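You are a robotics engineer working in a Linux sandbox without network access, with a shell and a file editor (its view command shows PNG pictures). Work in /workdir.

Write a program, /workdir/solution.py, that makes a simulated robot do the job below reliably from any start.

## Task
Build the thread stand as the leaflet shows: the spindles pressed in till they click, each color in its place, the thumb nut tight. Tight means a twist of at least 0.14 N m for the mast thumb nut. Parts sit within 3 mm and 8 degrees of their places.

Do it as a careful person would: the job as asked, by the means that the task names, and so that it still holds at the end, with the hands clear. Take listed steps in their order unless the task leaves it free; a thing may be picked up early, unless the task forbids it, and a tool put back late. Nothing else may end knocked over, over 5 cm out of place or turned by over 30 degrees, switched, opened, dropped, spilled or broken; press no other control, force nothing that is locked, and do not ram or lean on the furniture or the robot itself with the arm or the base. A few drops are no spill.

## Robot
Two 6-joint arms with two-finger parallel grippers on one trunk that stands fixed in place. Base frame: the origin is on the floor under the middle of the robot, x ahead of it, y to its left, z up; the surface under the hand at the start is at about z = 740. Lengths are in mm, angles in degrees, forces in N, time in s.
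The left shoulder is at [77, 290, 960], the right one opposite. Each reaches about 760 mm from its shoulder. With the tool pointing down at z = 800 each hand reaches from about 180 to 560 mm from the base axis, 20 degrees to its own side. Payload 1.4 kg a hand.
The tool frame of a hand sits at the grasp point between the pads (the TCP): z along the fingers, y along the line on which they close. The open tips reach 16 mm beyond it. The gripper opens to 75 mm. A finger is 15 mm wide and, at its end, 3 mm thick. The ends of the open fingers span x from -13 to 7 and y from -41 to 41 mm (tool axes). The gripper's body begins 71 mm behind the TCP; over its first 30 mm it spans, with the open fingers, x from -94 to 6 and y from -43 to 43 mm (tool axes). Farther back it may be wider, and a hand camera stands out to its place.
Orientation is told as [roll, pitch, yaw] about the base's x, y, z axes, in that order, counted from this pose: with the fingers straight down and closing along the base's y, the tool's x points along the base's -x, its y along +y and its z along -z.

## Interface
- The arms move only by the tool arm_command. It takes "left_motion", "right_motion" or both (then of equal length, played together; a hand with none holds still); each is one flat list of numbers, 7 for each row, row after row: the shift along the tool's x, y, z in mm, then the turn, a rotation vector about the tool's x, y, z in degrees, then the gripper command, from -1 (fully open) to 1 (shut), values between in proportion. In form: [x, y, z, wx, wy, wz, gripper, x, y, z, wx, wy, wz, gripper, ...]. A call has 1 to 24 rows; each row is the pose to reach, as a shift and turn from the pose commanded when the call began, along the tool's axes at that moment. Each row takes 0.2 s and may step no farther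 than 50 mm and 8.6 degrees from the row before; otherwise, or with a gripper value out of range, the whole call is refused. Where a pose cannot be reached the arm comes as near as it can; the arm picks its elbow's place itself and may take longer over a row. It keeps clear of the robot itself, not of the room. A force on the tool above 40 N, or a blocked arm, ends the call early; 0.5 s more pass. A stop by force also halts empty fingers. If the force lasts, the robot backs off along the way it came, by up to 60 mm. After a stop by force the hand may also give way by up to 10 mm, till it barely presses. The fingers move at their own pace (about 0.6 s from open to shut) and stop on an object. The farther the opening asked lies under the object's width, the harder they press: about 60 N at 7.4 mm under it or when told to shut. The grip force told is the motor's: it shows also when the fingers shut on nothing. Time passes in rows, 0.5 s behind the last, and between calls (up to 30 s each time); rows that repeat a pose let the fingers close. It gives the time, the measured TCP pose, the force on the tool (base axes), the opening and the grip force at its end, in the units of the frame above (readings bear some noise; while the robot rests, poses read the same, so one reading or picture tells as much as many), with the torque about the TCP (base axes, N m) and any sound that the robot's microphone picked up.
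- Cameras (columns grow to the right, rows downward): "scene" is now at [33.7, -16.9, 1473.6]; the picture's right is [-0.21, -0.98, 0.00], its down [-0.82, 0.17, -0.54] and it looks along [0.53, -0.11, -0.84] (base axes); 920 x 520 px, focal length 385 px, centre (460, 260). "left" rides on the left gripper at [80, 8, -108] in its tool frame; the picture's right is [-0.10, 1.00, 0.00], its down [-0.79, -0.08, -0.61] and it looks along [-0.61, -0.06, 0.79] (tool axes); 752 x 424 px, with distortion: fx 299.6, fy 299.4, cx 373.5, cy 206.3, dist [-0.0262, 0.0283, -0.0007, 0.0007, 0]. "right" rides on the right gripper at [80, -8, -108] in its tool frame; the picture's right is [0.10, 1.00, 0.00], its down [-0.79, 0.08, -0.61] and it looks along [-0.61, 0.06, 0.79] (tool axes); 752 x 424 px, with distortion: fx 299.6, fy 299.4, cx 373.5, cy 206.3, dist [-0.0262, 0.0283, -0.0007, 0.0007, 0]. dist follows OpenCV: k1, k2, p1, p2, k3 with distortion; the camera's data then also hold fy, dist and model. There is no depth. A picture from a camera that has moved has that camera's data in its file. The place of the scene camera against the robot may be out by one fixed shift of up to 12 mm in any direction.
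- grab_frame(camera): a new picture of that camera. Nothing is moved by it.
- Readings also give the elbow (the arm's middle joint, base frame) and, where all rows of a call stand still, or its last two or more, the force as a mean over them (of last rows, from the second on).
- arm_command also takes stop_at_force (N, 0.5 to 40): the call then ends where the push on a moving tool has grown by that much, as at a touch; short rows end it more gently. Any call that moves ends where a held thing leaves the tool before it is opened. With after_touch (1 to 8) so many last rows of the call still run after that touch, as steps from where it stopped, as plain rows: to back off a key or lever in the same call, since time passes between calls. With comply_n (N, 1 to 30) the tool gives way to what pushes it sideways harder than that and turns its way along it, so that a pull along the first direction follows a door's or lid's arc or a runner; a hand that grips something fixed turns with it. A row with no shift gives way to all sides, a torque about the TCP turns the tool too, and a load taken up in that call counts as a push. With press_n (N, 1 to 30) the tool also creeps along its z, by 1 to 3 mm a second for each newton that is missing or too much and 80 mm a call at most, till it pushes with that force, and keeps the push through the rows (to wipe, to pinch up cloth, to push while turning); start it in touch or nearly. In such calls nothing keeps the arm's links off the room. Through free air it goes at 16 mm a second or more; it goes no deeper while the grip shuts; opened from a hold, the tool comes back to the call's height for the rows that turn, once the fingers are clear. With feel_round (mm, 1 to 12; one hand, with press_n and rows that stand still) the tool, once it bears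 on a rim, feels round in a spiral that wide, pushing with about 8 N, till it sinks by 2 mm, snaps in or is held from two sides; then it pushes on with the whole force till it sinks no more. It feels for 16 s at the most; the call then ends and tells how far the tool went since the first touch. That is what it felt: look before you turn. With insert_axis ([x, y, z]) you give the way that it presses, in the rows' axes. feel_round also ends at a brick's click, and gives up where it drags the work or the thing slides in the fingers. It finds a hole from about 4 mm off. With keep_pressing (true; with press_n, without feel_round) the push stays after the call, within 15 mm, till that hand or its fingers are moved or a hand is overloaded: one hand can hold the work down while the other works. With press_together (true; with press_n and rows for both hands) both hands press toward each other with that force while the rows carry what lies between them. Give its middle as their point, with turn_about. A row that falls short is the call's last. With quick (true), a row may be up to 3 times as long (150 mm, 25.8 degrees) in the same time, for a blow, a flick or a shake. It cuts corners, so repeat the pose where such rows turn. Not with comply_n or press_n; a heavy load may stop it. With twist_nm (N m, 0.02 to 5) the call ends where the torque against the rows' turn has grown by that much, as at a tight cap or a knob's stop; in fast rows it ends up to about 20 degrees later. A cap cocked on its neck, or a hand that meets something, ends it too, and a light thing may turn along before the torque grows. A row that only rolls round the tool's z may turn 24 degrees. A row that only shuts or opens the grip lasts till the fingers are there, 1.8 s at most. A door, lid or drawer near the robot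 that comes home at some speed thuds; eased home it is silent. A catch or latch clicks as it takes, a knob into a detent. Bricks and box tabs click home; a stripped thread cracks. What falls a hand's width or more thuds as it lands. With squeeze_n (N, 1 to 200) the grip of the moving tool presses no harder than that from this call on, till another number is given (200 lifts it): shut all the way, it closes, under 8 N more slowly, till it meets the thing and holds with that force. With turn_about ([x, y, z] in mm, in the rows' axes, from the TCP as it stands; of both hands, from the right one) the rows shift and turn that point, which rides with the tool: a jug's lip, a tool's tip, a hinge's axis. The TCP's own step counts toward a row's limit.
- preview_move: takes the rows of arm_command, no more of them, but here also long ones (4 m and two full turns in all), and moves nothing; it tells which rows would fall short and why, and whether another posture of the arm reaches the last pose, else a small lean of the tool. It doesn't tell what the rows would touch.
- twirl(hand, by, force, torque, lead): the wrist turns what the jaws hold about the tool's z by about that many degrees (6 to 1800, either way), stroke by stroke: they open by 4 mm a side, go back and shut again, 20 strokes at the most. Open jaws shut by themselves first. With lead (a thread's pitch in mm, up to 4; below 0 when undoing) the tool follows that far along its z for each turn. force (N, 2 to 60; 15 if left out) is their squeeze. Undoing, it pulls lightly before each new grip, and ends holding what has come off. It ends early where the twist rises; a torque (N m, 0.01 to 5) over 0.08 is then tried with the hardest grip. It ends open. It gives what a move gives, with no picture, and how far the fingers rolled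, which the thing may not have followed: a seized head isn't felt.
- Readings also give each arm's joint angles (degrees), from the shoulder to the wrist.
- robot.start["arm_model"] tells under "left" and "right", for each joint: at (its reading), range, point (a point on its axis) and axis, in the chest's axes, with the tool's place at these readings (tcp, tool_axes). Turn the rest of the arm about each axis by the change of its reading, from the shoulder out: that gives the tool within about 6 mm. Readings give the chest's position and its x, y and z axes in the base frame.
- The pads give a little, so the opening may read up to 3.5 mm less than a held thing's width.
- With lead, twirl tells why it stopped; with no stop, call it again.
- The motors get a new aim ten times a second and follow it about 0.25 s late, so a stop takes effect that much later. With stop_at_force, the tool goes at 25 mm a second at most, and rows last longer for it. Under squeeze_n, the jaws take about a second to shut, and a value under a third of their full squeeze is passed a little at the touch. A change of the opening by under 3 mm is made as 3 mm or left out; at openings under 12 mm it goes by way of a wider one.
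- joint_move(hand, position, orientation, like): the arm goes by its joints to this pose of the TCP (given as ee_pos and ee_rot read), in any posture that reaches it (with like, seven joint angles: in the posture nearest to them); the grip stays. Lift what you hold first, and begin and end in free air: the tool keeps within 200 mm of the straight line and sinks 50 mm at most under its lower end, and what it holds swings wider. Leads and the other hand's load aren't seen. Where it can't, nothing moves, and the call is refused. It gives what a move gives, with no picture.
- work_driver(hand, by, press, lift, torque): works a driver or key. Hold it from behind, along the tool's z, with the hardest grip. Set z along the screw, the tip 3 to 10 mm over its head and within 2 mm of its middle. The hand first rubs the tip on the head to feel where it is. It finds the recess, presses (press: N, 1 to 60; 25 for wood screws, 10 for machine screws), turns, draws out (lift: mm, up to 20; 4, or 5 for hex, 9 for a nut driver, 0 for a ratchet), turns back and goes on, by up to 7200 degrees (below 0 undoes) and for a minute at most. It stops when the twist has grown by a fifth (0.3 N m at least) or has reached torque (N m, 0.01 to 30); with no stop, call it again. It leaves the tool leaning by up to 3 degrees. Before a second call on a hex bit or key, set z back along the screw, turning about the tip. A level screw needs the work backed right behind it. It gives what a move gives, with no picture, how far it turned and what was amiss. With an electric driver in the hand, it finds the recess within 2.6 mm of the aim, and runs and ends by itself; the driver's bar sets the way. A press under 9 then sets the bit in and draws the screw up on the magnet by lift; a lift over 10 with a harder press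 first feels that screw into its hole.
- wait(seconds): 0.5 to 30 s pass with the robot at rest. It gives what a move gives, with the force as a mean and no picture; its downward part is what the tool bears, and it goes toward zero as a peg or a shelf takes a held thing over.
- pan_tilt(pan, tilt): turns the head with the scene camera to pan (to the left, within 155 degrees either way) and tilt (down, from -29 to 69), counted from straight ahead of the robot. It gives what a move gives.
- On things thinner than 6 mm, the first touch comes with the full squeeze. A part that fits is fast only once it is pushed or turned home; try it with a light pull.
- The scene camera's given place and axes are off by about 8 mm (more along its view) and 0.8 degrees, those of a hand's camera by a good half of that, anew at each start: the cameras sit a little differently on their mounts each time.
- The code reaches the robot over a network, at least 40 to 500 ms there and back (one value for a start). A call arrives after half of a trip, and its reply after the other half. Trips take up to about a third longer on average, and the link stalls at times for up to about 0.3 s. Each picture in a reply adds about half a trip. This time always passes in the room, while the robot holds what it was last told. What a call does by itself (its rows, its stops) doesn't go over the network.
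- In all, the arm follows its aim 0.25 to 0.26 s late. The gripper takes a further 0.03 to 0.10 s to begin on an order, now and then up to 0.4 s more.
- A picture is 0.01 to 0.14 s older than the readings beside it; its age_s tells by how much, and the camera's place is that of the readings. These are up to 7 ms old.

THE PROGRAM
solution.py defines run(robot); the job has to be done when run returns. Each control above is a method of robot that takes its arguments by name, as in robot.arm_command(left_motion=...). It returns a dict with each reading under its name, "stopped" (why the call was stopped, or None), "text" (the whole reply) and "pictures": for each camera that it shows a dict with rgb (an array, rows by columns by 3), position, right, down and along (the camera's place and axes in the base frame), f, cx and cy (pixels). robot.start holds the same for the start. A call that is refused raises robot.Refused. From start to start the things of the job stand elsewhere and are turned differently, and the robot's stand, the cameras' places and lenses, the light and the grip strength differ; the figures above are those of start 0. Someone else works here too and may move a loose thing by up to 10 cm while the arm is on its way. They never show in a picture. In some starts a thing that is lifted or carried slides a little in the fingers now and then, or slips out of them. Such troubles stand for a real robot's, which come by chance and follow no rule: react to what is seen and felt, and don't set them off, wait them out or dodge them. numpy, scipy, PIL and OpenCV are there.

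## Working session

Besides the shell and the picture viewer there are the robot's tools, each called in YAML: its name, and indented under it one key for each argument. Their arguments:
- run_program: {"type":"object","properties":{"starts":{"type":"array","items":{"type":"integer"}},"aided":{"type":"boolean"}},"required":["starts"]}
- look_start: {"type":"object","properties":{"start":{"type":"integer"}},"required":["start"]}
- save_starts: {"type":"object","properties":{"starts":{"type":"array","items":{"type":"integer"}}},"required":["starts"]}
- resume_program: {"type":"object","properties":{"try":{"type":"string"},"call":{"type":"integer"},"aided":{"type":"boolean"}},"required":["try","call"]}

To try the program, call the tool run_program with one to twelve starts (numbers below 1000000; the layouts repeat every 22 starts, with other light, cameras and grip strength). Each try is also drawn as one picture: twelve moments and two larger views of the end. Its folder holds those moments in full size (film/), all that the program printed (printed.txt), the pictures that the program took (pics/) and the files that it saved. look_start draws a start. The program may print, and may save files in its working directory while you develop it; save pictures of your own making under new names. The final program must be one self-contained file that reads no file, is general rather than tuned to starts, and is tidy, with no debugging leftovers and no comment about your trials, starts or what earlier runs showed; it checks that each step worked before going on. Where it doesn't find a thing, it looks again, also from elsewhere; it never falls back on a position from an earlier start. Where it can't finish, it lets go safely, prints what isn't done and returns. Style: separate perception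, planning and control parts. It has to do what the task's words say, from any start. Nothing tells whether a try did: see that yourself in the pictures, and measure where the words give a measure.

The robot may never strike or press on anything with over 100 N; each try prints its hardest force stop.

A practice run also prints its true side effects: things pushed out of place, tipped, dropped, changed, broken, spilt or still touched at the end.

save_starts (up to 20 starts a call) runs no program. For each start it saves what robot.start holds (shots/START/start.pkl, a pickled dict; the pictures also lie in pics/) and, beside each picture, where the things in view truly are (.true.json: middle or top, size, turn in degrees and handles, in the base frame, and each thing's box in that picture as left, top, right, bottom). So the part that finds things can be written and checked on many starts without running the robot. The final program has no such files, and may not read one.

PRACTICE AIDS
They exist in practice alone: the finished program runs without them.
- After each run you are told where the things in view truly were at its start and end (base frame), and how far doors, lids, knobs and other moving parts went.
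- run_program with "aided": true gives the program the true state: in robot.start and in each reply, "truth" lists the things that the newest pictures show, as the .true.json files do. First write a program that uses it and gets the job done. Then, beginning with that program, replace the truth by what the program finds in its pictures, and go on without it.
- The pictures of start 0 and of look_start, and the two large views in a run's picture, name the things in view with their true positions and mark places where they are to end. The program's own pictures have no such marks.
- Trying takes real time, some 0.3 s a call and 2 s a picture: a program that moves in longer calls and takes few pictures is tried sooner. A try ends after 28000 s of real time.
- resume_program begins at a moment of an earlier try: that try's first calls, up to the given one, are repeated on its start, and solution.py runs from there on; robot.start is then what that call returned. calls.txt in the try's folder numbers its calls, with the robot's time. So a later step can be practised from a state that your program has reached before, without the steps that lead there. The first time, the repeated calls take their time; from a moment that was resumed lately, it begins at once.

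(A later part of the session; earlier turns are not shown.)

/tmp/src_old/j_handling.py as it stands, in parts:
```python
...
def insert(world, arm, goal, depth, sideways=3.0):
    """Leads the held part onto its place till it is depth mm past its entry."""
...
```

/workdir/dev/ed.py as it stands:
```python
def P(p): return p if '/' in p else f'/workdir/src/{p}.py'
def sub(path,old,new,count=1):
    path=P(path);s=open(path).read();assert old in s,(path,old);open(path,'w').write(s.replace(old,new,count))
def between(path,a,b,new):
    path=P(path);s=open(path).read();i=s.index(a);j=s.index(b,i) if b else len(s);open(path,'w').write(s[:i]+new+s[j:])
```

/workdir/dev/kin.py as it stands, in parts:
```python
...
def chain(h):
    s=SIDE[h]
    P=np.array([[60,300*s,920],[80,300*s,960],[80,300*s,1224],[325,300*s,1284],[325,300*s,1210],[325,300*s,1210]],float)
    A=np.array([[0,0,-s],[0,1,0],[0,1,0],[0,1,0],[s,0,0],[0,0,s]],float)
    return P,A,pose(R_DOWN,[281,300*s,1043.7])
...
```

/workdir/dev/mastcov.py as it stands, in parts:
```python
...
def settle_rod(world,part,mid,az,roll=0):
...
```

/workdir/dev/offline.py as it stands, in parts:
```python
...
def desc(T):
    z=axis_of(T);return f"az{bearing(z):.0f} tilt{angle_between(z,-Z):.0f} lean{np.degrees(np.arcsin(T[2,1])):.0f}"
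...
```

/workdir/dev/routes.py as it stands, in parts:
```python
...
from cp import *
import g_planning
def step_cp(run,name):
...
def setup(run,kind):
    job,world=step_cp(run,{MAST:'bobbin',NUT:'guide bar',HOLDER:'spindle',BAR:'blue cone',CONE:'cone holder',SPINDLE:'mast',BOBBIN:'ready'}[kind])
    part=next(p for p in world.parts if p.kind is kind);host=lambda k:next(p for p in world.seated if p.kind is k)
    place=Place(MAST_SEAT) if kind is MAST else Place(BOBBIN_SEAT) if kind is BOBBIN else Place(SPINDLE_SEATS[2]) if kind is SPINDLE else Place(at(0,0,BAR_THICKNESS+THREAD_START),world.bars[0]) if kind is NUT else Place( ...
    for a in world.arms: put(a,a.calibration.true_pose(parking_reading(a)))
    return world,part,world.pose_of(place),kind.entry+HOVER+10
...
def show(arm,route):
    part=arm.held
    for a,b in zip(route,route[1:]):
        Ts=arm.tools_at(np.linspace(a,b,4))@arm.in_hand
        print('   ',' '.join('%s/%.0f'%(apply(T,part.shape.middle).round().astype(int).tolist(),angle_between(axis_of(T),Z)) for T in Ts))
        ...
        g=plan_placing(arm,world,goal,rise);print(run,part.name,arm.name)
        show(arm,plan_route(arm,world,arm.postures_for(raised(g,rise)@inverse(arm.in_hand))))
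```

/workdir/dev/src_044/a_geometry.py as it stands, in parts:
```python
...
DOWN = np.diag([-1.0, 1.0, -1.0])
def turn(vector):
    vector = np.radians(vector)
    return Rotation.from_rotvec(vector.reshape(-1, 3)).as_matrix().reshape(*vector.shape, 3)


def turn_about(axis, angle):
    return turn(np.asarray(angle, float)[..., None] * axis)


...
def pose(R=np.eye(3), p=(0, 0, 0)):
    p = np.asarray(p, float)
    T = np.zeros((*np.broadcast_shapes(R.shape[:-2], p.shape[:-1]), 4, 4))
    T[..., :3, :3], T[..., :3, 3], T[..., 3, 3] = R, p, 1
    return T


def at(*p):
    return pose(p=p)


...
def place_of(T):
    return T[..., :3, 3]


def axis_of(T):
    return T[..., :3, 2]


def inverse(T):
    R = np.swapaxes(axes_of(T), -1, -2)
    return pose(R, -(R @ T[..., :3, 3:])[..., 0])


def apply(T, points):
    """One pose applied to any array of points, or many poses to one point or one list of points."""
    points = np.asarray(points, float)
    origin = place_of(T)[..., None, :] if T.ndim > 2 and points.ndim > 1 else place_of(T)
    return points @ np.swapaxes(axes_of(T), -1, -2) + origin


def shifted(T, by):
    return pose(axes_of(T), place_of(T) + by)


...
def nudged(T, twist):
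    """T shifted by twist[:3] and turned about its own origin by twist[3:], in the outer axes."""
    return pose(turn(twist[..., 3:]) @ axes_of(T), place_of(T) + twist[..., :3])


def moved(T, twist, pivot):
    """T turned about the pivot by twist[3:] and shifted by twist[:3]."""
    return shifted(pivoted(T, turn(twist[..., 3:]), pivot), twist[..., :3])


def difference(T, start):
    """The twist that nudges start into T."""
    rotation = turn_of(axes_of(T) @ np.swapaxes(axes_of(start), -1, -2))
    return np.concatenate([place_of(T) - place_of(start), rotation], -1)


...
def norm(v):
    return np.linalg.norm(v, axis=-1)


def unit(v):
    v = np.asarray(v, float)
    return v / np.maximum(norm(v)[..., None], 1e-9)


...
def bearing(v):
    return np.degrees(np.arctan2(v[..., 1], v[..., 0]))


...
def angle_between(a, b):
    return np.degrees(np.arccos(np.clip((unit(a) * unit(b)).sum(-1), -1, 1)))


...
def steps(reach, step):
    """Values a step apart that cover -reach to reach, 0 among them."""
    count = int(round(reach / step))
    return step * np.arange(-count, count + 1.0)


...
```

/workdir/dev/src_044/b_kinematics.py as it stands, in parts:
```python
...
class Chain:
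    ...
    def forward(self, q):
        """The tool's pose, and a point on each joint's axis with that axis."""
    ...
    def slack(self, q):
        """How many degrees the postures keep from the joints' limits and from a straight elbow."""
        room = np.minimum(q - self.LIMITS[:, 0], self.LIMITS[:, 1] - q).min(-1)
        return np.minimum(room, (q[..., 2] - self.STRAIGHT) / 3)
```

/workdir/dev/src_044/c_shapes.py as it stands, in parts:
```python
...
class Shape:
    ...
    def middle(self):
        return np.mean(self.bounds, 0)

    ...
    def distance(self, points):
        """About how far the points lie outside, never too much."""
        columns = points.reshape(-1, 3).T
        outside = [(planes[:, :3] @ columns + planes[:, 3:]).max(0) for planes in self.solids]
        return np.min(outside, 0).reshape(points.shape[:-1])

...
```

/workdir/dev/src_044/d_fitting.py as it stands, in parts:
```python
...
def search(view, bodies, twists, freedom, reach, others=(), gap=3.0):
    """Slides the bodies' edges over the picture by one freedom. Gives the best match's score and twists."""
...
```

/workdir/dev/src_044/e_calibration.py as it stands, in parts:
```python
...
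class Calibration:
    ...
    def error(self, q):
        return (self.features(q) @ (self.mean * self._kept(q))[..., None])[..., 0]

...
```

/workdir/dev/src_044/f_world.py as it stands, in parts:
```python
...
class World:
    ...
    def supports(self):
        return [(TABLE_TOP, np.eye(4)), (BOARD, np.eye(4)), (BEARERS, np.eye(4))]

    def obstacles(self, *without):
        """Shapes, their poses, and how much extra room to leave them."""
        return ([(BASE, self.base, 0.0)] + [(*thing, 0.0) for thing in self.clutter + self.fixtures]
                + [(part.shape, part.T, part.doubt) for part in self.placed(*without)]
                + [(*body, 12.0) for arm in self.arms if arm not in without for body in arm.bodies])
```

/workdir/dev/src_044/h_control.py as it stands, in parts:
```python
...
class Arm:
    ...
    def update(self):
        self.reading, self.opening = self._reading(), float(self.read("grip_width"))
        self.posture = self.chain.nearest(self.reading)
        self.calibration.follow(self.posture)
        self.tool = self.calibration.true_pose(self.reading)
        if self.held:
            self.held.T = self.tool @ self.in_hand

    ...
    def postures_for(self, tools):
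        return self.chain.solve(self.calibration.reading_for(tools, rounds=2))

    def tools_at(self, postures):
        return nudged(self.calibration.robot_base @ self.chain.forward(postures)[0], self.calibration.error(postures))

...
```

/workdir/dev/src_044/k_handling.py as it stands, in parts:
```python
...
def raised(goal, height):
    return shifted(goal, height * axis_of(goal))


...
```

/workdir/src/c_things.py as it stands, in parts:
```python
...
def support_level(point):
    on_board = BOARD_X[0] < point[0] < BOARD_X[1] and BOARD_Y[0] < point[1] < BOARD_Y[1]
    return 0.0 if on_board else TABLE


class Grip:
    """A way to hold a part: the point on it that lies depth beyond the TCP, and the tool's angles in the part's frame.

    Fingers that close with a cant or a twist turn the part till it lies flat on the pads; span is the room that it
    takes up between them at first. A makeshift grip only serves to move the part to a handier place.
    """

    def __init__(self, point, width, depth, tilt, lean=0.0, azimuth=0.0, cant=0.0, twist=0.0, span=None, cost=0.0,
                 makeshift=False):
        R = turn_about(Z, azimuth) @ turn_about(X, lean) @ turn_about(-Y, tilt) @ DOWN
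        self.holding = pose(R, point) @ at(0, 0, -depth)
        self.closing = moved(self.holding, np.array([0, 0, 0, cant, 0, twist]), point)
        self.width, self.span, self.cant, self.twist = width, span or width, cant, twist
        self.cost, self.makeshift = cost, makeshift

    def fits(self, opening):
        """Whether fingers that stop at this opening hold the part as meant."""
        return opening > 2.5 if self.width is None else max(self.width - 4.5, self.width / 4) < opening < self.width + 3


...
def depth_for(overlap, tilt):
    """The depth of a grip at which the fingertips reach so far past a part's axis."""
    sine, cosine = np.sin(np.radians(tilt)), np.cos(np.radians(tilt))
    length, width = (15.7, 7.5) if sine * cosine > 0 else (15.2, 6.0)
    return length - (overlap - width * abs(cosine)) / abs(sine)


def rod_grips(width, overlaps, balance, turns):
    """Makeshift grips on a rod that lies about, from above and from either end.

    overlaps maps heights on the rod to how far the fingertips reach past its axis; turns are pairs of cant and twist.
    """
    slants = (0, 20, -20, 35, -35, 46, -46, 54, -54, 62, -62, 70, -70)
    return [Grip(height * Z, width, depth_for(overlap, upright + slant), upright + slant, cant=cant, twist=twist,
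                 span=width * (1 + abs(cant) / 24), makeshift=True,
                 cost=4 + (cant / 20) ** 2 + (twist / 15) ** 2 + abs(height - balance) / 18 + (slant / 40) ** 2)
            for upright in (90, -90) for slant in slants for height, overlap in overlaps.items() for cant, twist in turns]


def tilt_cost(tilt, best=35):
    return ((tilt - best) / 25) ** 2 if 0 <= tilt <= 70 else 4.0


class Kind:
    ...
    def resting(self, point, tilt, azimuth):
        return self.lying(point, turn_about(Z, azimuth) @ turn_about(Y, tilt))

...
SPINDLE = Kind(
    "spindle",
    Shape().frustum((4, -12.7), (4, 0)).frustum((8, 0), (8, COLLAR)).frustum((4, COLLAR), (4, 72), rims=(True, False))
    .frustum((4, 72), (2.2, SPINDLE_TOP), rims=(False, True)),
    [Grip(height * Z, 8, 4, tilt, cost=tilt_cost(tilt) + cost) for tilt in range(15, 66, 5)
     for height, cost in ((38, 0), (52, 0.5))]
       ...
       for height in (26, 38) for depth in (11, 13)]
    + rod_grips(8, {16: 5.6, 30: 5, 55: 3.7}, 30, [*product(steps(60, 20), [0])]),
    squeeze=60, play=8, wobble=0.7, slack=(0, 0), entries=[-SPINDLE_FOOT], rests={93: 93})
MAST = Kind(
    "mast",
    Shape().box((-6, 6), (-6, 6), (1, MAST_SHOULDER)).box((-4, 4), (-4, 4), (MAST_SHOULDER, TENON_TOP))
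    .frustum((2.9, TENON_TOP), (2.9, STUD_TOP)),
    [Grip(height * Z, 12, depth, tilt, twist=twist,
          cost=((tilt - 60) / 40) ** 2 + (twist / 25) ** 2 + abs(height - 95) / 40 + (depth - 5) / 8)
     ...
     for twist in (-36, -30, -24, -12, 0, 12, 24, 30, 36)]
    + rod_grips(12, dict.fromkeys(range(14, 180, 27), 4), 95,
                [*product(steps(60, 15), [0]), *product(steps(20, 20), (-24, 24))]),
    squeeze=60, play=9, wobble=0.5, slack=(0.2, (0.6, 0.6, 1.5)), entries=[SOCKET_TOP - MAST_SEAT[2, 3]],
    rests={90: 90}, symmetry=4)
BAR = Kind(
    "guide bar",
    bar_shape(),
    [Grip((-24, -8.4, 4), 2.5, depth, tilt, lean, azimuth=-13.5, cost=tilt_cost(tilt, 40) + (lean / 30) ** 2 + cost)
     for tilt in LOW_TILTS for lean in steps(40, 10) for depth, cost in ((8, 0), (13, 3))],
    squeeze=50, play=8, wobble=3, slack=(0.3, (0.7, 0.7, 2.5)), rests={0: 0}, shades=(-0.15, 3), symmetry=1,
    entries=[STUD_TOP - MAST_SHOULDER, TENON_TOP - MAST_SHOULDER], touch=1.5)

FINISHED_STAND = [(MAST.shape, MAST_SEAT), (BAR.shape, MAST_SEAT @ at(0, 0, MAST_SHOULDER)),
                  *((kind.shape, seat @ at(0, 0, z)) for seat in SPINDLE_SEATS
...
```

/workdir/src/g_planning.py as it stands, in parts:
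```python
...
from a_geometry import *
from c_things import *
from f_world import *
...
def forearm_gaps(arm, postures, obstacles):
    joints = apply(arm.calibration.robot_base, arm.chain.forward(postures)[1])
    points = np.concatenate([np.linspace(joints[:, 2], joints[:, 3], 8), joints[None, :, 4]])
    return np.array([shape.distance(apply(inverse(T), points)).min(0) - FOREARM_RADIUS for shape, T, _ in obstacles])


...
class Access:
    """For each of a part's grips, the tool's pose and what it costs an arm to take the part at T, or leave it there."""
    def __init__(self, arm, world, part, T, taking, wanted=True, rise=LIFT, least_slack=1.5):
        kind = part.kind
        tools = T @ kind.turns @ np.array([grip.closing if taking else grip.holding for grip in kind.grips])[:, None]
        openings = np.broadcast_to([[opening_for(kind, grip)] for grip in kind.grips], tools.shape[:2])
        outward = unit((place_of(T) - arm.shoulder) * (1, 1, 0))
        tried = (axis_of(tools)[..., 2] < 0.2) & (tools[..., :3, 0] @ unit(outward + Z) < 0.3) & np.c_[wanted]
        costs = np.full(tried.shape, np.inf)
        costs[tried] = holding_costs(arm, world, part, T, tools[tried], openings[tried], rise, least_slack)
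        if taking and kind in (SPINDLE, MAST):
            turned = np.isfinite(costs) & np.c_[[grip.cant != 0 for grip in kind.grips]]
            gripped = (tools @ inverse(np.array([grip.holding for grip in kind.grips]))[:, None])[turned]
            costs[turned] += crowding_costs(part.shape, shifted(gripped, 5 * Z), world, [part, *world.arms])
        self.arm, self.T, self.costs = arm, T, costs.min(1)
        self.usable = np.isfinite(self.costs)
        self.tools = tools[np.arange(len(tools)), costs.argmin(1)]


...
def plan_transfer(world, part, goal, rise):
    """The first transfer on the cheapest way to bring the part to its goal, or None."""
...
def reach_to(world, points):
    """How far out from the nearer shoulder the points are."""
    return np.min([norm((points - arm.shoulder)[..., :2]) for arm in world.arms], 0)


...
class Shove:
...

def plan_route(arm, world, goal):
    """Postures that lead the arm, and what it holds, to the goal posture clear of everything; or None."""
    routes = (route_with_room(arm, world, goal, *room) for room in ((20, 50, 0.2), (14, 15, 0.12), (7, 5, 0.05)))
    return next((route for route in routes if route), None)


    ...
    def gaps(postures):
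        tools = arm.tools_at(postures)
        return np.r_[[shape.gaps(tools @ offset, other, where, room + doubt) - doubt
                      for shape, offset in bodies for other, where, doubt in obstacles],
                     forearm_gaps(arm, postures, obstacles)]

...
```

```bash
cd /workdir && export OMP_NUM_THREADS=1 OPENBLAS_NUM_THREADS=1 && python3 - <<'EOF'
import sys;sys.path.insert(0,'dev')
from ed import *
between('g_planning',"def plan_route(",None,'''def fall_hazards(world, part, poses):
    """How bad it would be for the part to fall from each of the poses: from high up, askew, onto things or far out."""
    middles = apply(poses, part.shape.middle)
    below = middles * (1, 1, 0) + 8 * Z
    things = [(RACK, np.eye(4), 0), *world.obstacles(part, *world.arms)]
    room = np.min([shape.distance(apply(inverse(T), below)) for shape, T, _ in things], 0)
    upset = np.exp(-room.clip(0) / 25) + (0 in part.kind.rests) * np.minimum(angle_between(axis_of(poses), Z) / 25, 1)
    return 1 + (middles[..., 2] / 70) ** 2 * (1 + upset) + (np.maximum(reach_to(world, middles) - 520, 0) / 50) ** 2


class Airspace:
    """The postures through which an arm, with what it holds, may pass on its way to the goal posture.

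    They keep room mm from things and headroom more over the supports. From its ends a way gains that room by the slope.
    """

    def __init__(self, arm, world, goal, room, headroom, slope):
        self.arm, self.world, self.room, self.slope = arm, world, room, slope
        self.ends, self.random = np.array([arm.posture, goal]), np.random.default_rng(room)
        self.bodies = [(arm.shape, np.eye(4))] + ([(arm.held.shape, arm.in_hand)] if arm.held else [])
        self.obstacles = [(*support, headroom) for support in world.supports()[:2]] + world.obstacles(arm, arm.held)
        self.snags = [snag for snag in arm.snags if norm(snag - self.ends).min() > 15]
        self.end_gaps, self.end_tools = self._gaps(self.ends), arm.tools_at(self.ends)

    def _gaps(self, postures):
        tools = self.arm.tools_at(postures)
        return np.r_[[shape.gaps(tools @ offset, other, where, self.room + doubt) - doubt
                      for shape, offset in self.bodies for other, where, doubt in self.obstacles],
                     forearm_gaps(self.arm, postures, self.obstacles)]

    def holds(self, postures):
        apart = np.maximum(norm(place_of(self.arm.tools_at(postures))[:, None] - place_of(self.end_tools)) - 15, 0)
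        needed = np.minimum((self.end_gaps[:, None] - 1.5 + self.slope * apart).min(-1), self.room - 0.1)
        return np.all([*(self._gaps(postures) >= needed), *(norm(postures - snag) > 12 for snag in self.snags)], 0)

    def is_open(self, a, b):
        return self.holds(np.linspace(a, b, int(np.abs(b - a).max() / 2) + 3)).all()

    def _corners(self):
        """Postures at which a way may turn."""
        near_ends = [shifted(T, up * Z + back * way) for T in self.end_tools
                     for way in (unit((self.arm.shoulder - place_of(T)) * (1, 1, 0)), -axis_of(T))
                     for up, back in ((50, 0), (90, 30), (150, 80), (25, 60), (90, 140), (220, 140))]
        detours = self.random.normal(size=(40, 6)) * (12, 18, 18, 20, 15, 25) - (0, 15, 0, 0, 0, 0)
        corners = np.unique(np.r_[self.arm.postures_for(np.array(near_ends)), np.linspace(*self.ends, 40) + detours],
                            axis=0)
        corners = corners[self.arm.chain.slack(corners) > 1]
        return corners[self.holds(corners)]

    def short_route(self):
        if self.is_open(*self.ends):
            return list(self.ends)
        nodes = np.r_[self.ends, self._corners()]
        lengths = norm((nodes[:, None] - nodes) * (1, 1, 0.8, 0.5, 0.5, 0.3)) + 8
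        checked = set()
        for _ in range(120):
            distances, before = dijkstra(lengths, directed=False, indices=1, return_predecessors=True)
            if not np.isfinite(distances[0]):
                break
            route = [0]
            while route[-1] != 1:
                route.append(before[route[-1]])
            unchecked = (leg for leg in zip(route, route[1:]) if leg not in checked)
            blocked = next((leg for leg in unchecked if not self.is_open(*nodes[list(leg)])), None)
            if blocked is None:
                return list(nodes[route])
            checked.update(zip(route, route[1:route.index(blocked[1])]))
            lengths[blocked] = lengths[blocked[::-1]] = 0
        return None

    def _hazards(self, a, b):
        """The hazard of a fall, summed along each of the legs from a to b."""
        arm = self.arm
        tools = arm.calibration.robot_base @ arm.chain.forward(np.linspace(a, b, 9))[0]
        poses = nudged(tools, arm.calibration.error(arm.posture)) @ arm.in_hand
        lengths = norm(difference(poses[2::2], poses[:-2:2]) * (1, 1, 1, 2, 2, 2)) + 5
        return (fall_hazards(self.world, arm.held, poses[1::2]) * lengths).sum(0)

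    def _safer_corner(self, before, corner, after, reach):
        sizes = reach * self.random.uniform(size=(120, 1)) * (1, 1, 1, 0.2, 0.2, 0.25)
        corners = self.arm.postures_for(nudged(self.arm.tools_at(corner), self.random.normal(0, sizes)))
        corners = np.r_[[corner], corners[self.arm.chain.slack(corners) > 2]]
        hazards = self._hazards(before, corners) + self._hazards(corners, after)
        corners = corners[np.argsort(hazards)[:(hazards < hazards[0]).sum() + 1]]
        safer = corners[self.holds(corners)][:24:3]
        return next((each for each in safer if self.is_open(before, each) and self.is_open(each, after)), corner)

    def lowered(self, route):
        """The route with its corners moved so that the held part has less far to fall."""
        while len(route) < 5:
            worst = self._hazards(route[:-1], route[1:]).argmax()
            route.insert(worst + 1, (route[worst] + route[worst + 1]) / 2)
        for reach, i in product((100, 70, 50, 30), range(1, len(route) - 1)):
            route[i] = self._safer_corner(*route[i - 1:i + 2], reach)
        for i in range(len(route) - 2, 0, -1):
            before, corner, after = route[i - 1:i + 2]
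            is_idle = self._hazards(before, after) < self._hazards(before, corner) + self._hazards(corner, after)
            if is_idle and self.is_open(before, after):
                del route[i]
        return route


def plan_route(arm, world, goal):
    """Postures that lead the arm to the goal posture clear of everything, with what it holds kept low; or None."""
    for margins in ((20, 50, 0.2), (14, 15, 0.12), (7, 5, 0.05)):
        airspace = Airspace(arm, world, goal, *margins)
        route = airspace.short_route()
        if route:
            return airspace.lowered(route) if arm.held and len(route) > 2 else route
    return None
''')
sub('dev/routes.py',"show(arm,plan_route(arm,world,arm.postures_for(raised(g,rise)@inverse(arm.in_hand))))","import time;q=arm.postures_for(raised(g,rise)@inverse(arm.in_hand));t=time.time();r=plan_route(arm,world,q);t=time.time()-t;A=Airspace(arm,world,q,20,50,.2);r0=A.short_route();H=lambda r:r and A._hazards(r[:-1],r[1:]).sum().round();print('    %.1fs'%t,H(r0),'->',H(r),' '.join('%s/%.0f'%(apply(T,part.shape.middle).round().astype(int).tolist(),angle_between(axis_of(T),Z)) for T in arm.tools_at(np.array(r))@arm.in_hand))")
EOF
time python3 dev/routes.py MAST NUT SPINDLE HOLDER CONE BAR BOBBIN 2>&1 | paste - - | cut -c5-200
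```

```text
start80 mast left	    1.3s 11079.0 -> 4680.0 [133, 185, 44]/90 [123, 66, 165]/58 [110, 35, 194]/23 [39, 0, 163]/0
start81 mast left	    1.4s 11450.0 -> 5068.0 [133, 185, 44]/90 [115, 86, 153]/60 [108, 48, 195]/18 [38, 0, 163]/0
start83 mast left	    1.1s 12797.0 -> 3943.0 [133, 185, 44]/90 [113, 69, 101]/80 [95, 47, 183]/39 [71, 41, 193]/15 [39, 0, 163]/0
start86 mast left	    1.3s 33674.0 -> 5748.0 [134, 185, 44]/90 [73, 87, 79]/86 [111, 56, 233]/38 [79, 33, 200]/18 [39, 0, 163]/0
start87 mast left	    1.4s 10975.0 -> 4783.0 [133, 185, 44]/90 [98, 99, 84]/88 [96, 51, 136]/71 [55, 23, 197]/35 [34, -3, 163]/0
start94 mast left	    1.4s 11527.0 -> 4955.0 [133, 185, 44]/90 [96, 139, 135]/66 [70, 82, 151]/54 [83, 18, 186]/23 [38, 0, 163]/0
start80 thumb nut right	    1.9s 11396.0 -> 7934.0 [-157, -279, 27]/0 [-186, -183, 171]/2 [-151, -154, 147]/7 [-82, -99, 225]/9 [35, 2, 245]/1
start81 thumb nut right	    1.2s 9419.0 -> 7104.0 [-40, -199, 38]/0 [24, -134, 243]/11 [23, -81, 242]/6 [37, 0, 246]/0
start83 thumb nut left	    1.4s 6467.0 -> 6062.0 [-103, -114, 27]/0 [-139, -84, 150]/3 [-59, -49, 231]/2 [1, -27, 247]/1 [37, 1, 245]/0
start86 thumb nut right	    1.3s 10169.0 -> 4575.0 [124, -45, 38]/0 [136, -51, 174]/5 [105, -28, 253]/3 [35, 2, 246]/0
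start87 thumb nut right	    1.5s 14984.0 -> 7584.0 [-121, 89, 27]/0 [-125, 130, 83]/7 [-40, 130, 213]/10 [0, 121, 245]/7 [33, -2, 246]/0
start94 thumb nut right	    1.7s 13619.0 -> 7414.0 [-101, -8, 27]/0 [-130, 109, 51]/6 [-102, 112, 113]/4 [-39, 136, 246]/7 [39, -1, 245]/0
start80 spindle right	    1.7s 3719.0 -> 1796.0 [-31, 168, 77]/0 [-38, 150, 87]/8 [-111, 8, 102]/8 [-27, -65, 106]/2 [-25, -75, 80]/0
start81 spindle right	    1.6s 3749.0 -> 1867.0 [-31, 168, 77]/0 [-74, -31, 109]/8 [-28, -77, 103]/4 [-25, -75, 80]/0
start83 spindle left	    1.3s 2929.0 -> 1739.0 [-31, 168, 77]/0 [-71, 94, 100]/4 [-50, -53, 108]/19 [-25, -75, 80]/0
start86 spindle right	    2.0s 5423.0 -> 1779.0 [-31, 168, 77]/0 [-73, 33, 103]/11 [-65, -24, 111]/30 [-25, -75, 80]/0
start87 spindle right	    1.4s 4165.0 -> 1399.0 [-31, 168, 77]/0 [-44, 36, 109]/18 [-32, -75, 80]/0
start94 spindle right	    1.6s 5269.0 -> 1821.0 [-31, 168, 77]/0 [-88, 125, 107]/14 [-97, 22, 100]/17 [-35, -67, 113]/6 [-25, -75, 80]/0
start80 cone holder left	    1.0s 1812.0 -> 1130.0 [59, 223, 44]/0 [1, 111, 126]/8 [-27, 75, 123]/0
start81 cone holder left	    1.4s 2837.0 -> 1626.0 [-70, 321, 44]/0 [-78, 324, 62]/3 [-84, 227, 80]/2 [-72, 151, 125]/3 [-26, 75, 123]/0
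start83 cone holder left	    1.2s 1544.0 -> 1249.0 [29, 162, 44]/0 [30, 150, 52]/3 [4, 104, 136]/9 [-27, 76, 123]/0
start86 cone holder left	    1.3s 10283.0 -> 2037.0 [-34, 337, 44]/0 [25, 291, 110]/4 [18, 160, 131]/6 [-27, 76, 123]/0
start87 cone holder left	    1.2s 2018.0 -> 1431.0 [59, 339, 44]/0 [2, 108, 126]/7 [-27, 75, 123]/0
start94 cone holder left	    1.2s 12214.0 -> 2713.0 [26, 403, 33]/0 [36, 211, 141]/22 [43, 179, 133]/6 [-25, 75, 123]/0
start80 red cone right	    2.2s 23342.0 -> 14825.0 [27, -386, 55]/17 [56, -173, 124]/9 [91, 19, 242]/14 [30, 74, 268]/28 [-26, 75, 141]/0
start81 red cone right	    1.2s 1934.0 -> 1566.0 [-129, -99, 50]/0 [-118, -24, 79]/3 [-62, 43, 143]/3 [-26, 75, 140]/0
start83 red cone left	    1.3s 1525.0 -> 1321.0 [-126, 43, 50]/0 [-103, 93, 114]/4 [-62, 86, 147]/1 [-26, 76, 141]/0
start86 red cone right	    1.8s 75706.0 -> 21590.0 [-72, -329, 61]/0 [110, -54, 194]/47 [48, -32, 283]/47 [-8, 32, 279]/60 [-27, 76, 140]/0
start94 red cone right	    1.6s 52092.0 -> 16297.0 [-58, -160, 61]/0 [94, -67, 175]/52 [71, -35, 297]/65 [53, 68, 232]/30 [-25, 75, 140]/0
start80 guide bar right	    1.4s 11101.0 -> 6919.0 [122, -200, 42]/0 [87, -157, 91]/4 [82, -106, 238]/4 [58, -72, 264]/5 [7, 1, 242]/0
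start81 guide bar right	    1.4s 10960.0 -> 6392.0 [122, -200, 42]/0 [81, -200, 128]/10 [59, -87, 258]/3 [7, 0, 242]/0
start83 guide bar right	    1.4s 12052.0 -> 6584.0 [122, -200, 42]/0 [50, -182, 73]/1 [49, -136, 224]/1 [44, -70, 257]/2 [6, 0, 242]/0
start86 guide bar right	    1.3s 9509.0 -> 5994.0 [122, -200, 42]/0 [93, -98, 240]/4 [77, -84, 253]/1 [5, 1, 242]/0
start87 guide bar right	    1.6s 10622.0 -> 6319.0 [122, -200, 42]/0 [82, -199, 60]/1 [82, -194, 192]/1 [58, -88, 255]/3 [3, -1, 242]/0
start94 guide bar right	    1.5s 10878.0 -> 5644.0 [122, -200, 42]/0 [66, -97, 256]/1 [7, 0, 242]/0
start80 bobbin right	    1.8s 1124.0 -> 763.0 [-129, -71, 25]/0 [-137, -67, 47]/7 [-68, -65, 84]/5 [39, -80, 62]/0
start81 bobbin right	    2.0s 1622.0 -> 1124.0 [-134, 51, 25]/0 [-140, 35, 53]/1 [-60, 2, 94]/3 [10, -46, 80]/12 [39, -80, 62]/0
start83 bobbin left	    1.2s 1171.0 -> 864.0 [124, 25, 36]/0 [84, -21, 65]/3 [47, -71, 85]/12 [39, -80, 62]/0
start86 bobbin right	    1.6s 1328.0 -> 988.0 [-85, 14, 30]/42 [-87, 12, 31]/42 [-91, -30, 41]/33 [-28, -46, 67]/25 [39, -80, 62]/0
start87 bobbin right	    2.0s 1895.0 -> 1143.0 [-143, -126, 25]/0 [-152, -121, 69]/8 [-128, -115, 76]/3 [-70, -105, 83]/2 [39, -80, 62]/0
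start94 bobbin right	    1.0s 404.0 -> 262.0 [38, -146, 36]/0 [31, -112, 64]/1 [39, -80, 62]/0
real	1m52.975s
user	1m49.598s
sys	0m0.815s
```

```bash
cd /workdir && export OMP_NUM_THREADS=1 OPENBLAS_NUM_THREADS=1 && python3 - <<'EOF'
import sys;sys.path.insert(0,'dev')
from ed import *
between('g_planning',"    def _corners(self):","        checked = set()",'''    def _corners(self):
        """Postures at which a way may turn."""
        arm, (start, goal) = self.arm, self.end_tools
        tools = [shifted(T, up * Z + back * way) for T in (start, goal)
                 for way in (unit((arm.shoulder - place_of(T)) * (1, 1, 0)), -axis_of(T))
                 for up, back in ((50, 0), (90, 30), (150, 80), (25, 60), (90, 140), (220, 140))]
        if arm.held:
            asides = self.random.normal((-30, 0, 70, 0, 0, 0), (70, 70, 50, 12, 12, 15), (80, 6))
            tools += list(nudged(nudged(start, np.linspace(0, difference(goal, start), 80)), asides))
        detours = self.random.normal((0, -15, 0, 0, 0, 0), (12, 18, 18, 20, 15, 25), (40, 6))
        corners = np.unique(np.r_[arm.postures_for(np.array(tools)), np.linspace(*self.ends, 40) + detours], axis=0)
        corners = corners[arm.chain.slack(corners) > 1]
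        return corners[self.holds(corners)]

    def _lengths(self, a, b):
        return self._hazards(a, b) if self.arm.held else norm((a - b) * (1, 1, 0.8, 0.5, 0.5, 0.3)) + 8

    def short_route(self):
        if self.is_open(*self.ends):
            return list(self.ends)
        nodes = np.r_[self.ends, self._corners()]
        lengths, legs = np.zeros((len(nodes),) * 2), np.triu_indices(len(nodes), 1)
        lengths[legs] = self._lengths(nodes[legs[0]], nodes[legs[1]])
''')
sub('g_planning',"for _ in range(120):\n            distances","for _ in range(400 if self.arm.held else 120):\n            distances")
EOF
time python3 dev/routes.py MAST NUT SPINDLE HOLDER CONE BAR 2>&1 | paste - - | cut -c5-200
```

```text
start80 mast left	    2.6s 5131.0 -> 4357.0 [133, 185, 44]/90 [54, 153, 119]/59 [76, 110, 151]/38 [79, 46, 200]/18 [39, 0, 163]/0
start81 mast left	    2.4s 5288.0 -> 4603.0 [133, 185, 44]/90 [46, 151, 109]/65 [83, 80, 168]/39 [91, 37, 206]/24 [38, 0, 163]/0
start83 mast left	    2.3s 4595.0 -> 3670.0 [133, 185, 44]/90 [103, 110, 90]/74 [98, 74, 214]/26 [75, 27, 170]/5 [39, 0, 163]/0
start86 mast left	    3.5s 4528.0 -> 3719.0 [134, 185, 44]/90 [104, 141, 75]/83 [87, 111, 194]/32 [95, 47, 187]/9 [39, 0, 163]/0
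start87 mast left	    2.7s 5442.0 -> 4410.0 [133, 185, 44]/90 [79, 174, 59]/86 [82, 13, 193]/39 [66, 10, 180]/10 [34, -3, 163]/0
start94 mast left	    2.3s 5091.0 -> 4430.0 [133, 185, 44]/90 [59, 143, 106]/65 [82, 91, 173]/39 [81, 45, 197]/16 [38, 0, 163]/0
start80 thumb nut right	    2.8s 9910.0 -> 7065.0 [-157, -279, 27]/0 [-165, -214, 171]/4 [-168, -129, 135]/6 [-56, -21, 232]/5 [35, 2, 245]/1
start81 thumb nut right	    2.5s 6916.0 -> 5954.0 [-40, -199, 38]/0 [17, -130, 243]/1 [37, 0, 246]/0
start83 thumb nut left	    2.4s 5869.0 -> 5463.0 [-103, -114, 27]/0 [-132, -62, 38]/4 [-110, -37, 185]/2 [-38, -27, 243]/3 [37, 1, 245]/0
start86 thumb nut right	    1.6s 5039.0 -> 4349.0 [124, -45, 38]/0 [122, -54, 56]/3 [128, -37, 160]/6 [89, -6, 249]/2 [35, 2, 246]/0
start87 thumb nut right	    2.5s 6034.0 -> 5083.0 [-121, 89, 27]/0 [-141, 31, 35]/0 [-101, -3, 224]/2 [33, -2, 246]/0
start94 thumb nut right	    3.1s 6047.0 -> 5837.0 [-101, -8, 27]/0 [-127, -6, 37]/3 [-100, 17, 203]/7 [-47, 9, 243]/4 [39, -1, 245]/0
start80 spindle right	    1.9s 2116.0 -> 1645.0 [-31, 168, 77]/0 [-68, 81, 95]/7 [-85, 29, 106]/8 [-58, 3, 108]/15 [-25, -75, 80]/0
start81 spindle right	    2.0s 2133.0 -> 1590.0 [-31, 168, 77]/0 [-106, 74, 103]/4 [-37, -56, 104]/2 [-25, -75, 80]/0
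start83 spindle left	    1.6s 2069.0 -> 1479.0 [-31, 168, 77]/0 [-79, 37, 103]/5 [-68, -23, 105]/3 [-25, -75, 80]/0
start86 spindle right	    2.2s 2031.0 -> 2011.0 [-31, 168, 77]/0 [-60, 95, 100]/12 [-98, 20, 105]/24 [-32, -46, 118]/14 [-25, -75, 80]/0
start87 spindle right	    2.0s 2115.0 -> 1558.0 [-31, 168, 77]/0 [-58, 75, 102]/7 [-37, -12, 103]/16 [-32, -75, 80]/0
start94 spindle right	    1.8s 2161.0 -> 1461.0 [-31, 168, 77]/0 [-28, 41, 107]/15 [-41, 3, 98]/17 [-25, -75, 80]/0
start80 cone holder left	    1.5s 1539.0 -> 1310.0 [59, 223, 44]/0 [9, 153, 129]/0 [-7, 114, 126]/0 [-27, 75, 123]/0
start81 cone holder left	    1.6s 2183.0 -> 1616.0 [-70, 321, 44]/0 [-107, 307, 55]/7 [-112, 229, 79]/5 [-62, 109, 129]/1 [-26, 75, 123]/0
start83 cone holder left	    1.3s 1277.0 -> 970.0 [29, 162, 44]/0 [30, 157, 56]/2 [-16, 119, 126]/1 [-27, 76, 123]/0
start86 cone holder left	    1.7s 2228.0 -> 1879.0 [-34, 337, 44]/0 [-62, 323, 64]/1 [-101, 249, 81]/5 [-77, 122, 142]/0 [-27, 76, 123]/0
start87 cone holder left	    1.4s 2076.0 -> 1554.0 [59, 339, 44]/0 [25, 196, 97]/1 [-28, 117, 132]/4 [-27, 75, 123]/0
start94 cone holder left	    2.1s 2396.0 -> 1889.0 [26, 403, 33]/0 [38, 404, 42]/10 [21, 183, 128]/3 [-25, 75, 123]/0
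start80 red cone right	    2.8s 5266.0 -> 3695.0 [27, -386, 55]/17 [-34, -360, 69]/12 [-115, -253, 94]/3 [-117, -80, 134]/9 [-26, 75, 141]/0
start81 red cone right	    1.5s 1927.0 -> 1595.0 [-129, -99, 50]/0 [-139, -39, 59]/2 [-104, 39, 144]/2 [-26, 75, 140]/0
start83 red cone left	    1.7s 1438.0 -> 1278.0 [-126, 43, 50]/0 [-98, 58, 129]/2 [-58, 67, 144]/0 [-26, 76, 141]/0
start86 red cone right	    2.1s 4278.0 -> 3706.0 [-72, -329, 61]/0 [-95, -275, 105]/4 [-168, -156, 111]/17 [-174, 0, 133]/5 [-27, 76, 140]/0
start94 red cone right	    2.1s 2596.0 -> 2105.0 [-58, -160, 61]/0 [-91, -149, 66]/8 [-115, -24, 100]/1 [-99, 49, 143]/3 [-25, 75, 140]/0
start80 guide bar right	    3.0s 7234.0 -> 6309.0 [122, -200, 42]/0 [20, -202, 61]/1 [-16, -200, 145]/3 [0, -102, 252]/1 [7, 1, 242]/0
start81 guide bar right	    3.6s 7542.0 -> 6119.0 [122, -200, 42]/0 [-8, -142, 119]/18 [-46, -40, 163]/2 [-27, -26, 248]/6 [7, 0, 242]/0
start83 guide bar right	    3.6s 7660.0 -> 6022.0 [122, -200, 42]/0 [33, -212, 62]/9 [-51, -186, 143]/2 [-47, -54, 241]/3 [6, 0, 242]/0
start86 guide bar right	    3.2s 7406.0 -> 5955.0 [122, -200, 42]/0 [17, -219, 83]/1 [2, -109, 250]/1 [5, 1, 242]/0
start87 guide bar right	    3.1s 7254.0 -> 6171.0 [122, -200, 42]/0 [18, -197, 94]/1 [19, -110, 253]/3 [3, -1, 242]/0
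start94 guide bar right	    3.1s 7163.0 -> 5851.0 [122, -200, 42]/0 [22, -201, 92]/0 [11, -103, 255]/0 [7, 0, 242]/0
real	2m37.284s
user	2m35.403s
sys	0m1.396s
```

```bash
cd /workdir && python3 - <<'EOF'
import glob,re,collections,numpy as np
D=collections.defaultdict(list)
for f in glob.glob('runs/04[15]_*/log.txt')+glob.glob('runs/036_*/log.txt'):
    first=False
    for l in open(f):
        if 'closed' in l: first=True
        m=re.search(r'line_up (.*) miss \[(.*)\]',l)
        if m and first: first=False;D[m[1].split()[-1]].append([float(x) for x in m[2].split()])
np.set_printoptions(precision=1,suppress=True)
for k,v in D.items():
    v=np.array(v);print(k,len(v),'sag',np.percentile(v[:,2]+10,[0,10,50,90,100]),'xy',np.percentile(np.hypot(v[:,0],v[:,1]),[50,90,100]))
EOF
```

```text
bobbin 19 sag [-3.6 -3.2 -0.9  1.2  3. ] xy [1.9 3.3 3.5]
mast 19 sag [-1.1  2.2  6.   8.9 11.1] xy [6.2 8.2 8.9]
spindle 48 sag [-4.  -3.  -1.4  0.1  1.8] xy [2.5 5.2 6.1]
holder 48 sag [-5.3 -2.8 -1.2  1.4  3.9] xy [1.9 3.9 4.8]
cone 48 sag [-3.4 -1.   0.5  2.9  5.3] xy [2.5 3.6 4.4]
bar 16 sag [-6.4 -1.9 -1.   1.2  2.5] xy [2.9 4.5 4.7]
nut 16 sag [-5.2 -3.2 -1.9 -0.8  0.9] xy [2.9 4.9 7.2]
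```

```bash
cd /workdir && export OMP_NUM_THREADS=1 OPENBLAS_NUM_THREADS=1 && python3 - <<'EOF'
import sys;sys.path.insert(0,'dev')
from ed import *
between('c_things',"class Grip:","    def fits(",'''class Grip:
    """A way to hold a part: the point on it that lies depth beyond the TCP, and the tool's angles, in a frame on it.

    Fingers that close with a cant or a twist turn the part till it lies flat on the pads; span is the room that it
    takes up between them at first. A makeshift grip only serves to move the part to a handier place.
    """

    def __init__(self, point, width, depth, tilt, lean=0.0, azimuth=0.0, cant=0.0, twist=0.0, span=None, cost=0.0,
                 makeshift=False, frame=np.eye(4)):
        R = turn_about(Z, azimuth) @ turn_about(X, lean) @ turn_about(-Y, tilt) @ DOWN
        tool = pose(R, point) @ at(0, 0, -depth)
        self.holding, self.closing = frame @ tool, frame @ moved(tool, np.array([0, 0, 0, cant, 0, twist]), point)
        self.width, self.span, self.cant, self.twist = width, span or width, cant, twist
        self.cost, self.makeshift = cost, makeshift

''')
between('c_things',"def rod_grips(","def tilt_cost",'''def rod_grips(width, overlaps, balance, twists=(), frames=(np.eye(4),)):
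    """Makeshift grips, from either end, on a rod that lies about; it runs along the z axis of the frames.

    overlaps maps heights on the rod to how far the fingertips reach past its axis.
    """
    slants = (0, 20, -20, 35, -35, 46, -46, 54, -54, 62, -62, 70, -70)
    turns = [*product(steps(60, 15), [0]), *product(steps(20, 20), twists)]
    return [Grip(height * Z, width, depth_for(overlaps[height], upright + slant), upright + slant, cant=cant,
                 twist=twist, span=width + abs(cant) * (width + 12) / 54, makeshift=True, frame=frame,
                 cost=4 + (cant / 20) ** 2 + (twist / 15) ** 2 + abs(height - balance) / 18 + (slant / 40) ** 2)
            for frame, upright, slant, height, (cant, twist) in product(frames, (90, -90), slants, overlaps, turns)]


def level_frames(point, azimuth):
    """The two frames at the point whose z axis lies level toward the azimuth, and whose y axis lies level too."""
    return pose(turn_about(Z, azimuth) @ turn_about(Y, 90) @ turn_about(Z, (0, 180)), point)


''')
between('c_things',"    + rod_grips(8,","    squeeze=60, play=8","""    + rod_grips(8, {16: 5.6, 30: 5, 55: 3.7}, 30),
""")
between('c_things',"    + rod_grips(12,","    squeeze=60, play=9","""    + rod_grips(12, dict.fromkeys(range(14, 180, 27), 4), 95, twists=(-24, 24)),
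""")
sub('c_things',"""for depth, cost in ((8, 0), (13, 3))],
    squeeze=50, play=8, wobble=3, slack=(0.3, (0.7, 0.7, 2.5)), rests={0: 0}, shades=(-0.15, 3), symmetry=1,
    entries=""","""for depth, cost in ((8, 0), (13, 3))]
    + rod_grips(2.5, {15: 3, 36: 3}, 0, frames=level_frames((-9, -12, 4), 166.5))
    + rod_grips(18, dict.fromkeys((-45, 12, 45), 2.8), 0, frames=level_frames((0, 0, 4), 90)),
    squeeze=50, play=8, wobble=3, slack=(0.3, (0.7, 0.7, 2.5)), rests={0: 0, 55: 0, 90: 90}, shades=(-0.15, 3),
    symmetry=1, entries=""")
sub('g_planning',"if taking and kind in (SPINDLE, MAST):","if taking and not kind.stands:")
EOF
time python3 -c "
import sys;sys.path[:0]=['src','dev']
from c_things import *
print([(k.name,len(k.grips)) for k in (SPINDLE,MAST,BAR)])"
cat > dev/cov2.py <<'EOF'
import sys,time
sys.path[:0]=['/workdir/dev','/workdir/src']
from mastcov import *
kind=eval(sys.argv[1]);rng=np.random.default_rng(2);res=[]
for run in ('041_start80','041_start81','041_start83','041_start86','041_start87','041_start94'):
    world,part,goal,rise=setup(run,kind);n=0
    while n<int(sys.argv[2]):
        az=rng.uniform(0,360)
        if kind is BAR:
            mid=np.array([30,-140,0])+rng.normal(size=3)*(90,90,0);flip=180*rng.integers(2);solids=world.supports()+[(s,T) for s,T,_ in world.obstacles(part,*world.arms)]
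            mid[2]=support_level(mid);part.T=BAR.resting(mid,flip,az);part.level=True
            if min(part.shape.gaps(part.T[None],s,T,3.)[0] for s,T in solids)<-.5: continue
        else:
            mid=(np.array([-30,60])+rng.normal(size=2)*(70,110)) if kind is SPINDLE else np.array([60,90])+rng.normal(size=2)*(70,90);b=settle_rod(world,part,mid,az);flip=b and b[2]
            if b is None or b[0]>35: continue
            part.T=b[1];part.level=b[2]==0
        n+=1;part.doubt=2;t=time.time();out=[];m=part.middle.round()
        for k in range(4):
            tr=plan_transfer(world,part,goal,rise)
            if tr is None: out.append('NONE');break
            out.append('%s%.0f(c%d)'%(tr.arm.name[0],tr.cost,tr.grip.cant))
            if tr.final: out.append('ok');break
            tilt=min(kind.rests,key=lambda r:abs(r-angle_between(axis_of(tr.goal),Z)));mid=apply(tr.goal,part.shape.middle);mid[2]=support_level(mid)
            part.T=kind.resting(mid,kind.rests[tilt],bearing(tr.goal[:3,1])-90);out.append('t%d%s'%(tilt,mid[:2].round()))
        print(run[4:],m,'az %.0f'%az,flip,*out,'%.0fs'%(time.time()-t),flush=True)
EOF
(timeout 560 python3 dev/cov2.py BAR 3 > v/bar.txt 2>&1 &) ; timeout 560 python3 dev/cov2.py MAST 3; cat v/bar.txt
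```

```text
[('spindle', 748), ('mast', 3702), ('guide bar', 2592)]
start80 [186. 193.  28.] az 33 -12.0 l6(c0) ok 1s
start80 [114. 115.  13.] az 68 -4.0 l6(c0) ok 1s
start80 [128.  62.   6.] az 237 0.0 r9(c0) t90[-197.  226.] l3(c0) ok 6s
start81 [  5. 131.  20.] az 156 -2.0 l9(c0) t90[-35. 507.] l5(c0) ok 14s
start81 [98. 35. 31.] az 228 -14.0 l6(c0) ok 1s
start81 [ -2. 166.  19.] az 141 -6.0 r6(c0) t90[-157.  108.] r3(c0) ok 13s
start83 [ 83. 127.  12.] az 184 4.0 l7(c0) t90[-191. -221.] r3(c0) ok 6s
start83 [115. 275.  12.] az 115 4.0 l6(c0) t90[-191. -221.] r3(c0) ok 8s
start83 [-61. -45.  24.] az 250 0.0 l5(c0) ok 1s
start86 [ 69. 187.  12.] az 73 4.0 l4(c0) ok 1s
start86 [ 75. 116.   6.] az 306 0.0 l3(c0) t90[-135.  472.] l3(c0) ok 10s
start86 [121. -12.  13.] az 186 -6.0 r9(c0) t90[-154.  212.] l3(c0) ok 11s
start87 [ 77. 252.  12.] az 158 4.0 l6(c0) t90[-180.  470.] l4(c0) ok 9s
start87 [-16.  39.  24.] az 299 0.0 r5(c0) ok 1s
start87 [ 44. 209.   6.] az 122 0.0 l6(c0) t90[-180.  470.] l4(c0) ok 7s
start94 [139. 183.   6.] az 36 0.0 l7(c15) t90[-159.  116.] l4(c0) ok 11s
start94 [ 71. 199.  13.] az 164 -4.0 l8(c0) t90[-201. -103.] r2(c0) ok 9s
start94 [130. 304.   6.] az 139 0.0 l8(c0) t90[-201. -103.] r2(c0) ok 9s
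start80 [ -17. -177.    4.] az 94 0 r5(c0) t0[  23. -274.] r5(c0) t0[  23. -274.] r5(c0) t0[  23. -274.] r5(c0) t0[  23. -274.] 73s
start80 [ -39. -237.    4.] az 221 180 r11(c-30) t90[   3. -274.] r5(c0) ok 6s
start80 [  88. -236.    4.] az 7 180 NONE 4s
start81 [ 110. -149.    4.] az 334 0 NONE 1s
start81 [ 111. -154.    4.] az 312 180 NONE 3s
start81 [ -18. -261.    4.] az 285 0 r13(c30) t90[-197.  248.] l4(c0) ok 21s
real	0m0.831s
user	0m0.723s
sys	0m0.064s
```

```bash
cd /workdir && export OMP_NUM_THREADS=1 OPENBLAS_NUM_THREADS=1 && tail -n +7 v/bar.txt; pkill -f cov2; python3 - <<'EOF'
import sys,time
sys.path[:0]=['/workdir/dev','/workdir/src']
from mastcov import *
for run in ('041_start80','041_start81','041_start83','041_start86','041_start87','041_start94'):
    world,part,goal,rise=setup(run,BAR)
    for arm in world.arms:
        A=Access(arm,world,part,goal,False,np.array([g.cant==0 for g in BAR.grips]),rise,4.)
        print(run,arm.name[0],'body',sorted({(round(float(g.holding[1,3]+g.holding[1,2]*15)),tracing.desc(g.holding)[:-6],round(float(c))) for g,c in zip(BAR.grips,A.costs) if g.width==18 and c<9})[:9],'wire',sorted({round(float(angle_between(axis_of(g.holding),-Z))) for g,c in zip(BAR.grips,A.costs) if g.width<18 and c<9})[:1])
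EOF
```

```text
041_start80 l body [(20, 'az-90 tilt70', 2), (53, 'az-90 tilt70', 2)] wire [48]
041_start80 r body [(37, 'az90 tilt70', 3), (40, 'az90 tilt62', 3)] wire [18]
041_start81 l body [(20, 'az-90 tilt70', 2), (50, 'az-90 tilt62', 3), (53, 'az-90 tilt70', 2)] wire [45]
041_start81 r body [(4, 'az90 tilt70', 4), (7, 'az90 tilt62', 4), (37, 'az90 tilt70', 3), (40, 'az90 tilt62', 3), (42, 'az90 tilt54', 3)] wire [18]
041_start83 l body [(-40, 'az-90 tilt62', 3), (-37, 'az-90 tilt70', 3)] wire [25]
041_start83 r body [(-53, 'az90 tilt70', 2), (-50, 'az90 tilt62', 2), (4, 'az90 tilt70', 2), (7, 'az90 tilt62', 3), (37, 'az90 tilt70', 2)] wire [36]
041_start86 l body [(-40, 'az-90 tilt62', 2), (-37, 'az-90 tilt70', 2), (15, 'az-90 tilt54', 2), (17, 'az-90 tilt62', 2), (20, 'az-90 tilt70', 2), (47, 'az-90 tilt46', 2), (48, 'az-90 tilt54', 2), (50, 'az-90 tilt62', 2), (53, 'az-90 tilt70', 2)] wire [32]
041_start86 r body [(-53, 'az90 tilt70', 3), (-50, 'az90 tilt62', 3), (-48, 'az90 tilt54', 2), (-47, 'az90 tilt46', 2), (-46, 'az90 tilt35', 3), (4, 'az90 tilt70', 3), (7, 'az90 tilt62', 2), (9, 'az90 tilt54', 2), (10, 'az90 tilt46', 1)] wire [14]
041_start87 l body [(20, 'az-90 tilt70', 3), (53, 'az-90 tilt70', 3)] wire [41]
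041_start87 r body [(-53, 'az90 tilt70', 4), (-50, 'az90 tilt62', 4), (4, 'az90 tilt70', 3), (7, 'az90 tilt62', 2), (9, 'az90 tilt54', 3), (37, 'az90 tilt70', 3), (40, 'az90 tilt62', 2), (42, 'az90 tilt54', 3)] wire [22]
041_start94 l body [(-37, 'az-90 tilt70', 2), (17, 'az-90 tilt62', 4), (20, 'az-90 tilt70', 2), (50, 'az-90 tilt62', 3), (53, 'az-90 tilt70', 2)] wire [40]
041_start94 r body [(4, 'az90 tilt70', 3), (7, 'az90 tilt62', 3), (37, 'az90 tilt70', 3), (40, 'az90 tilt62', 3)] wire [22]
```

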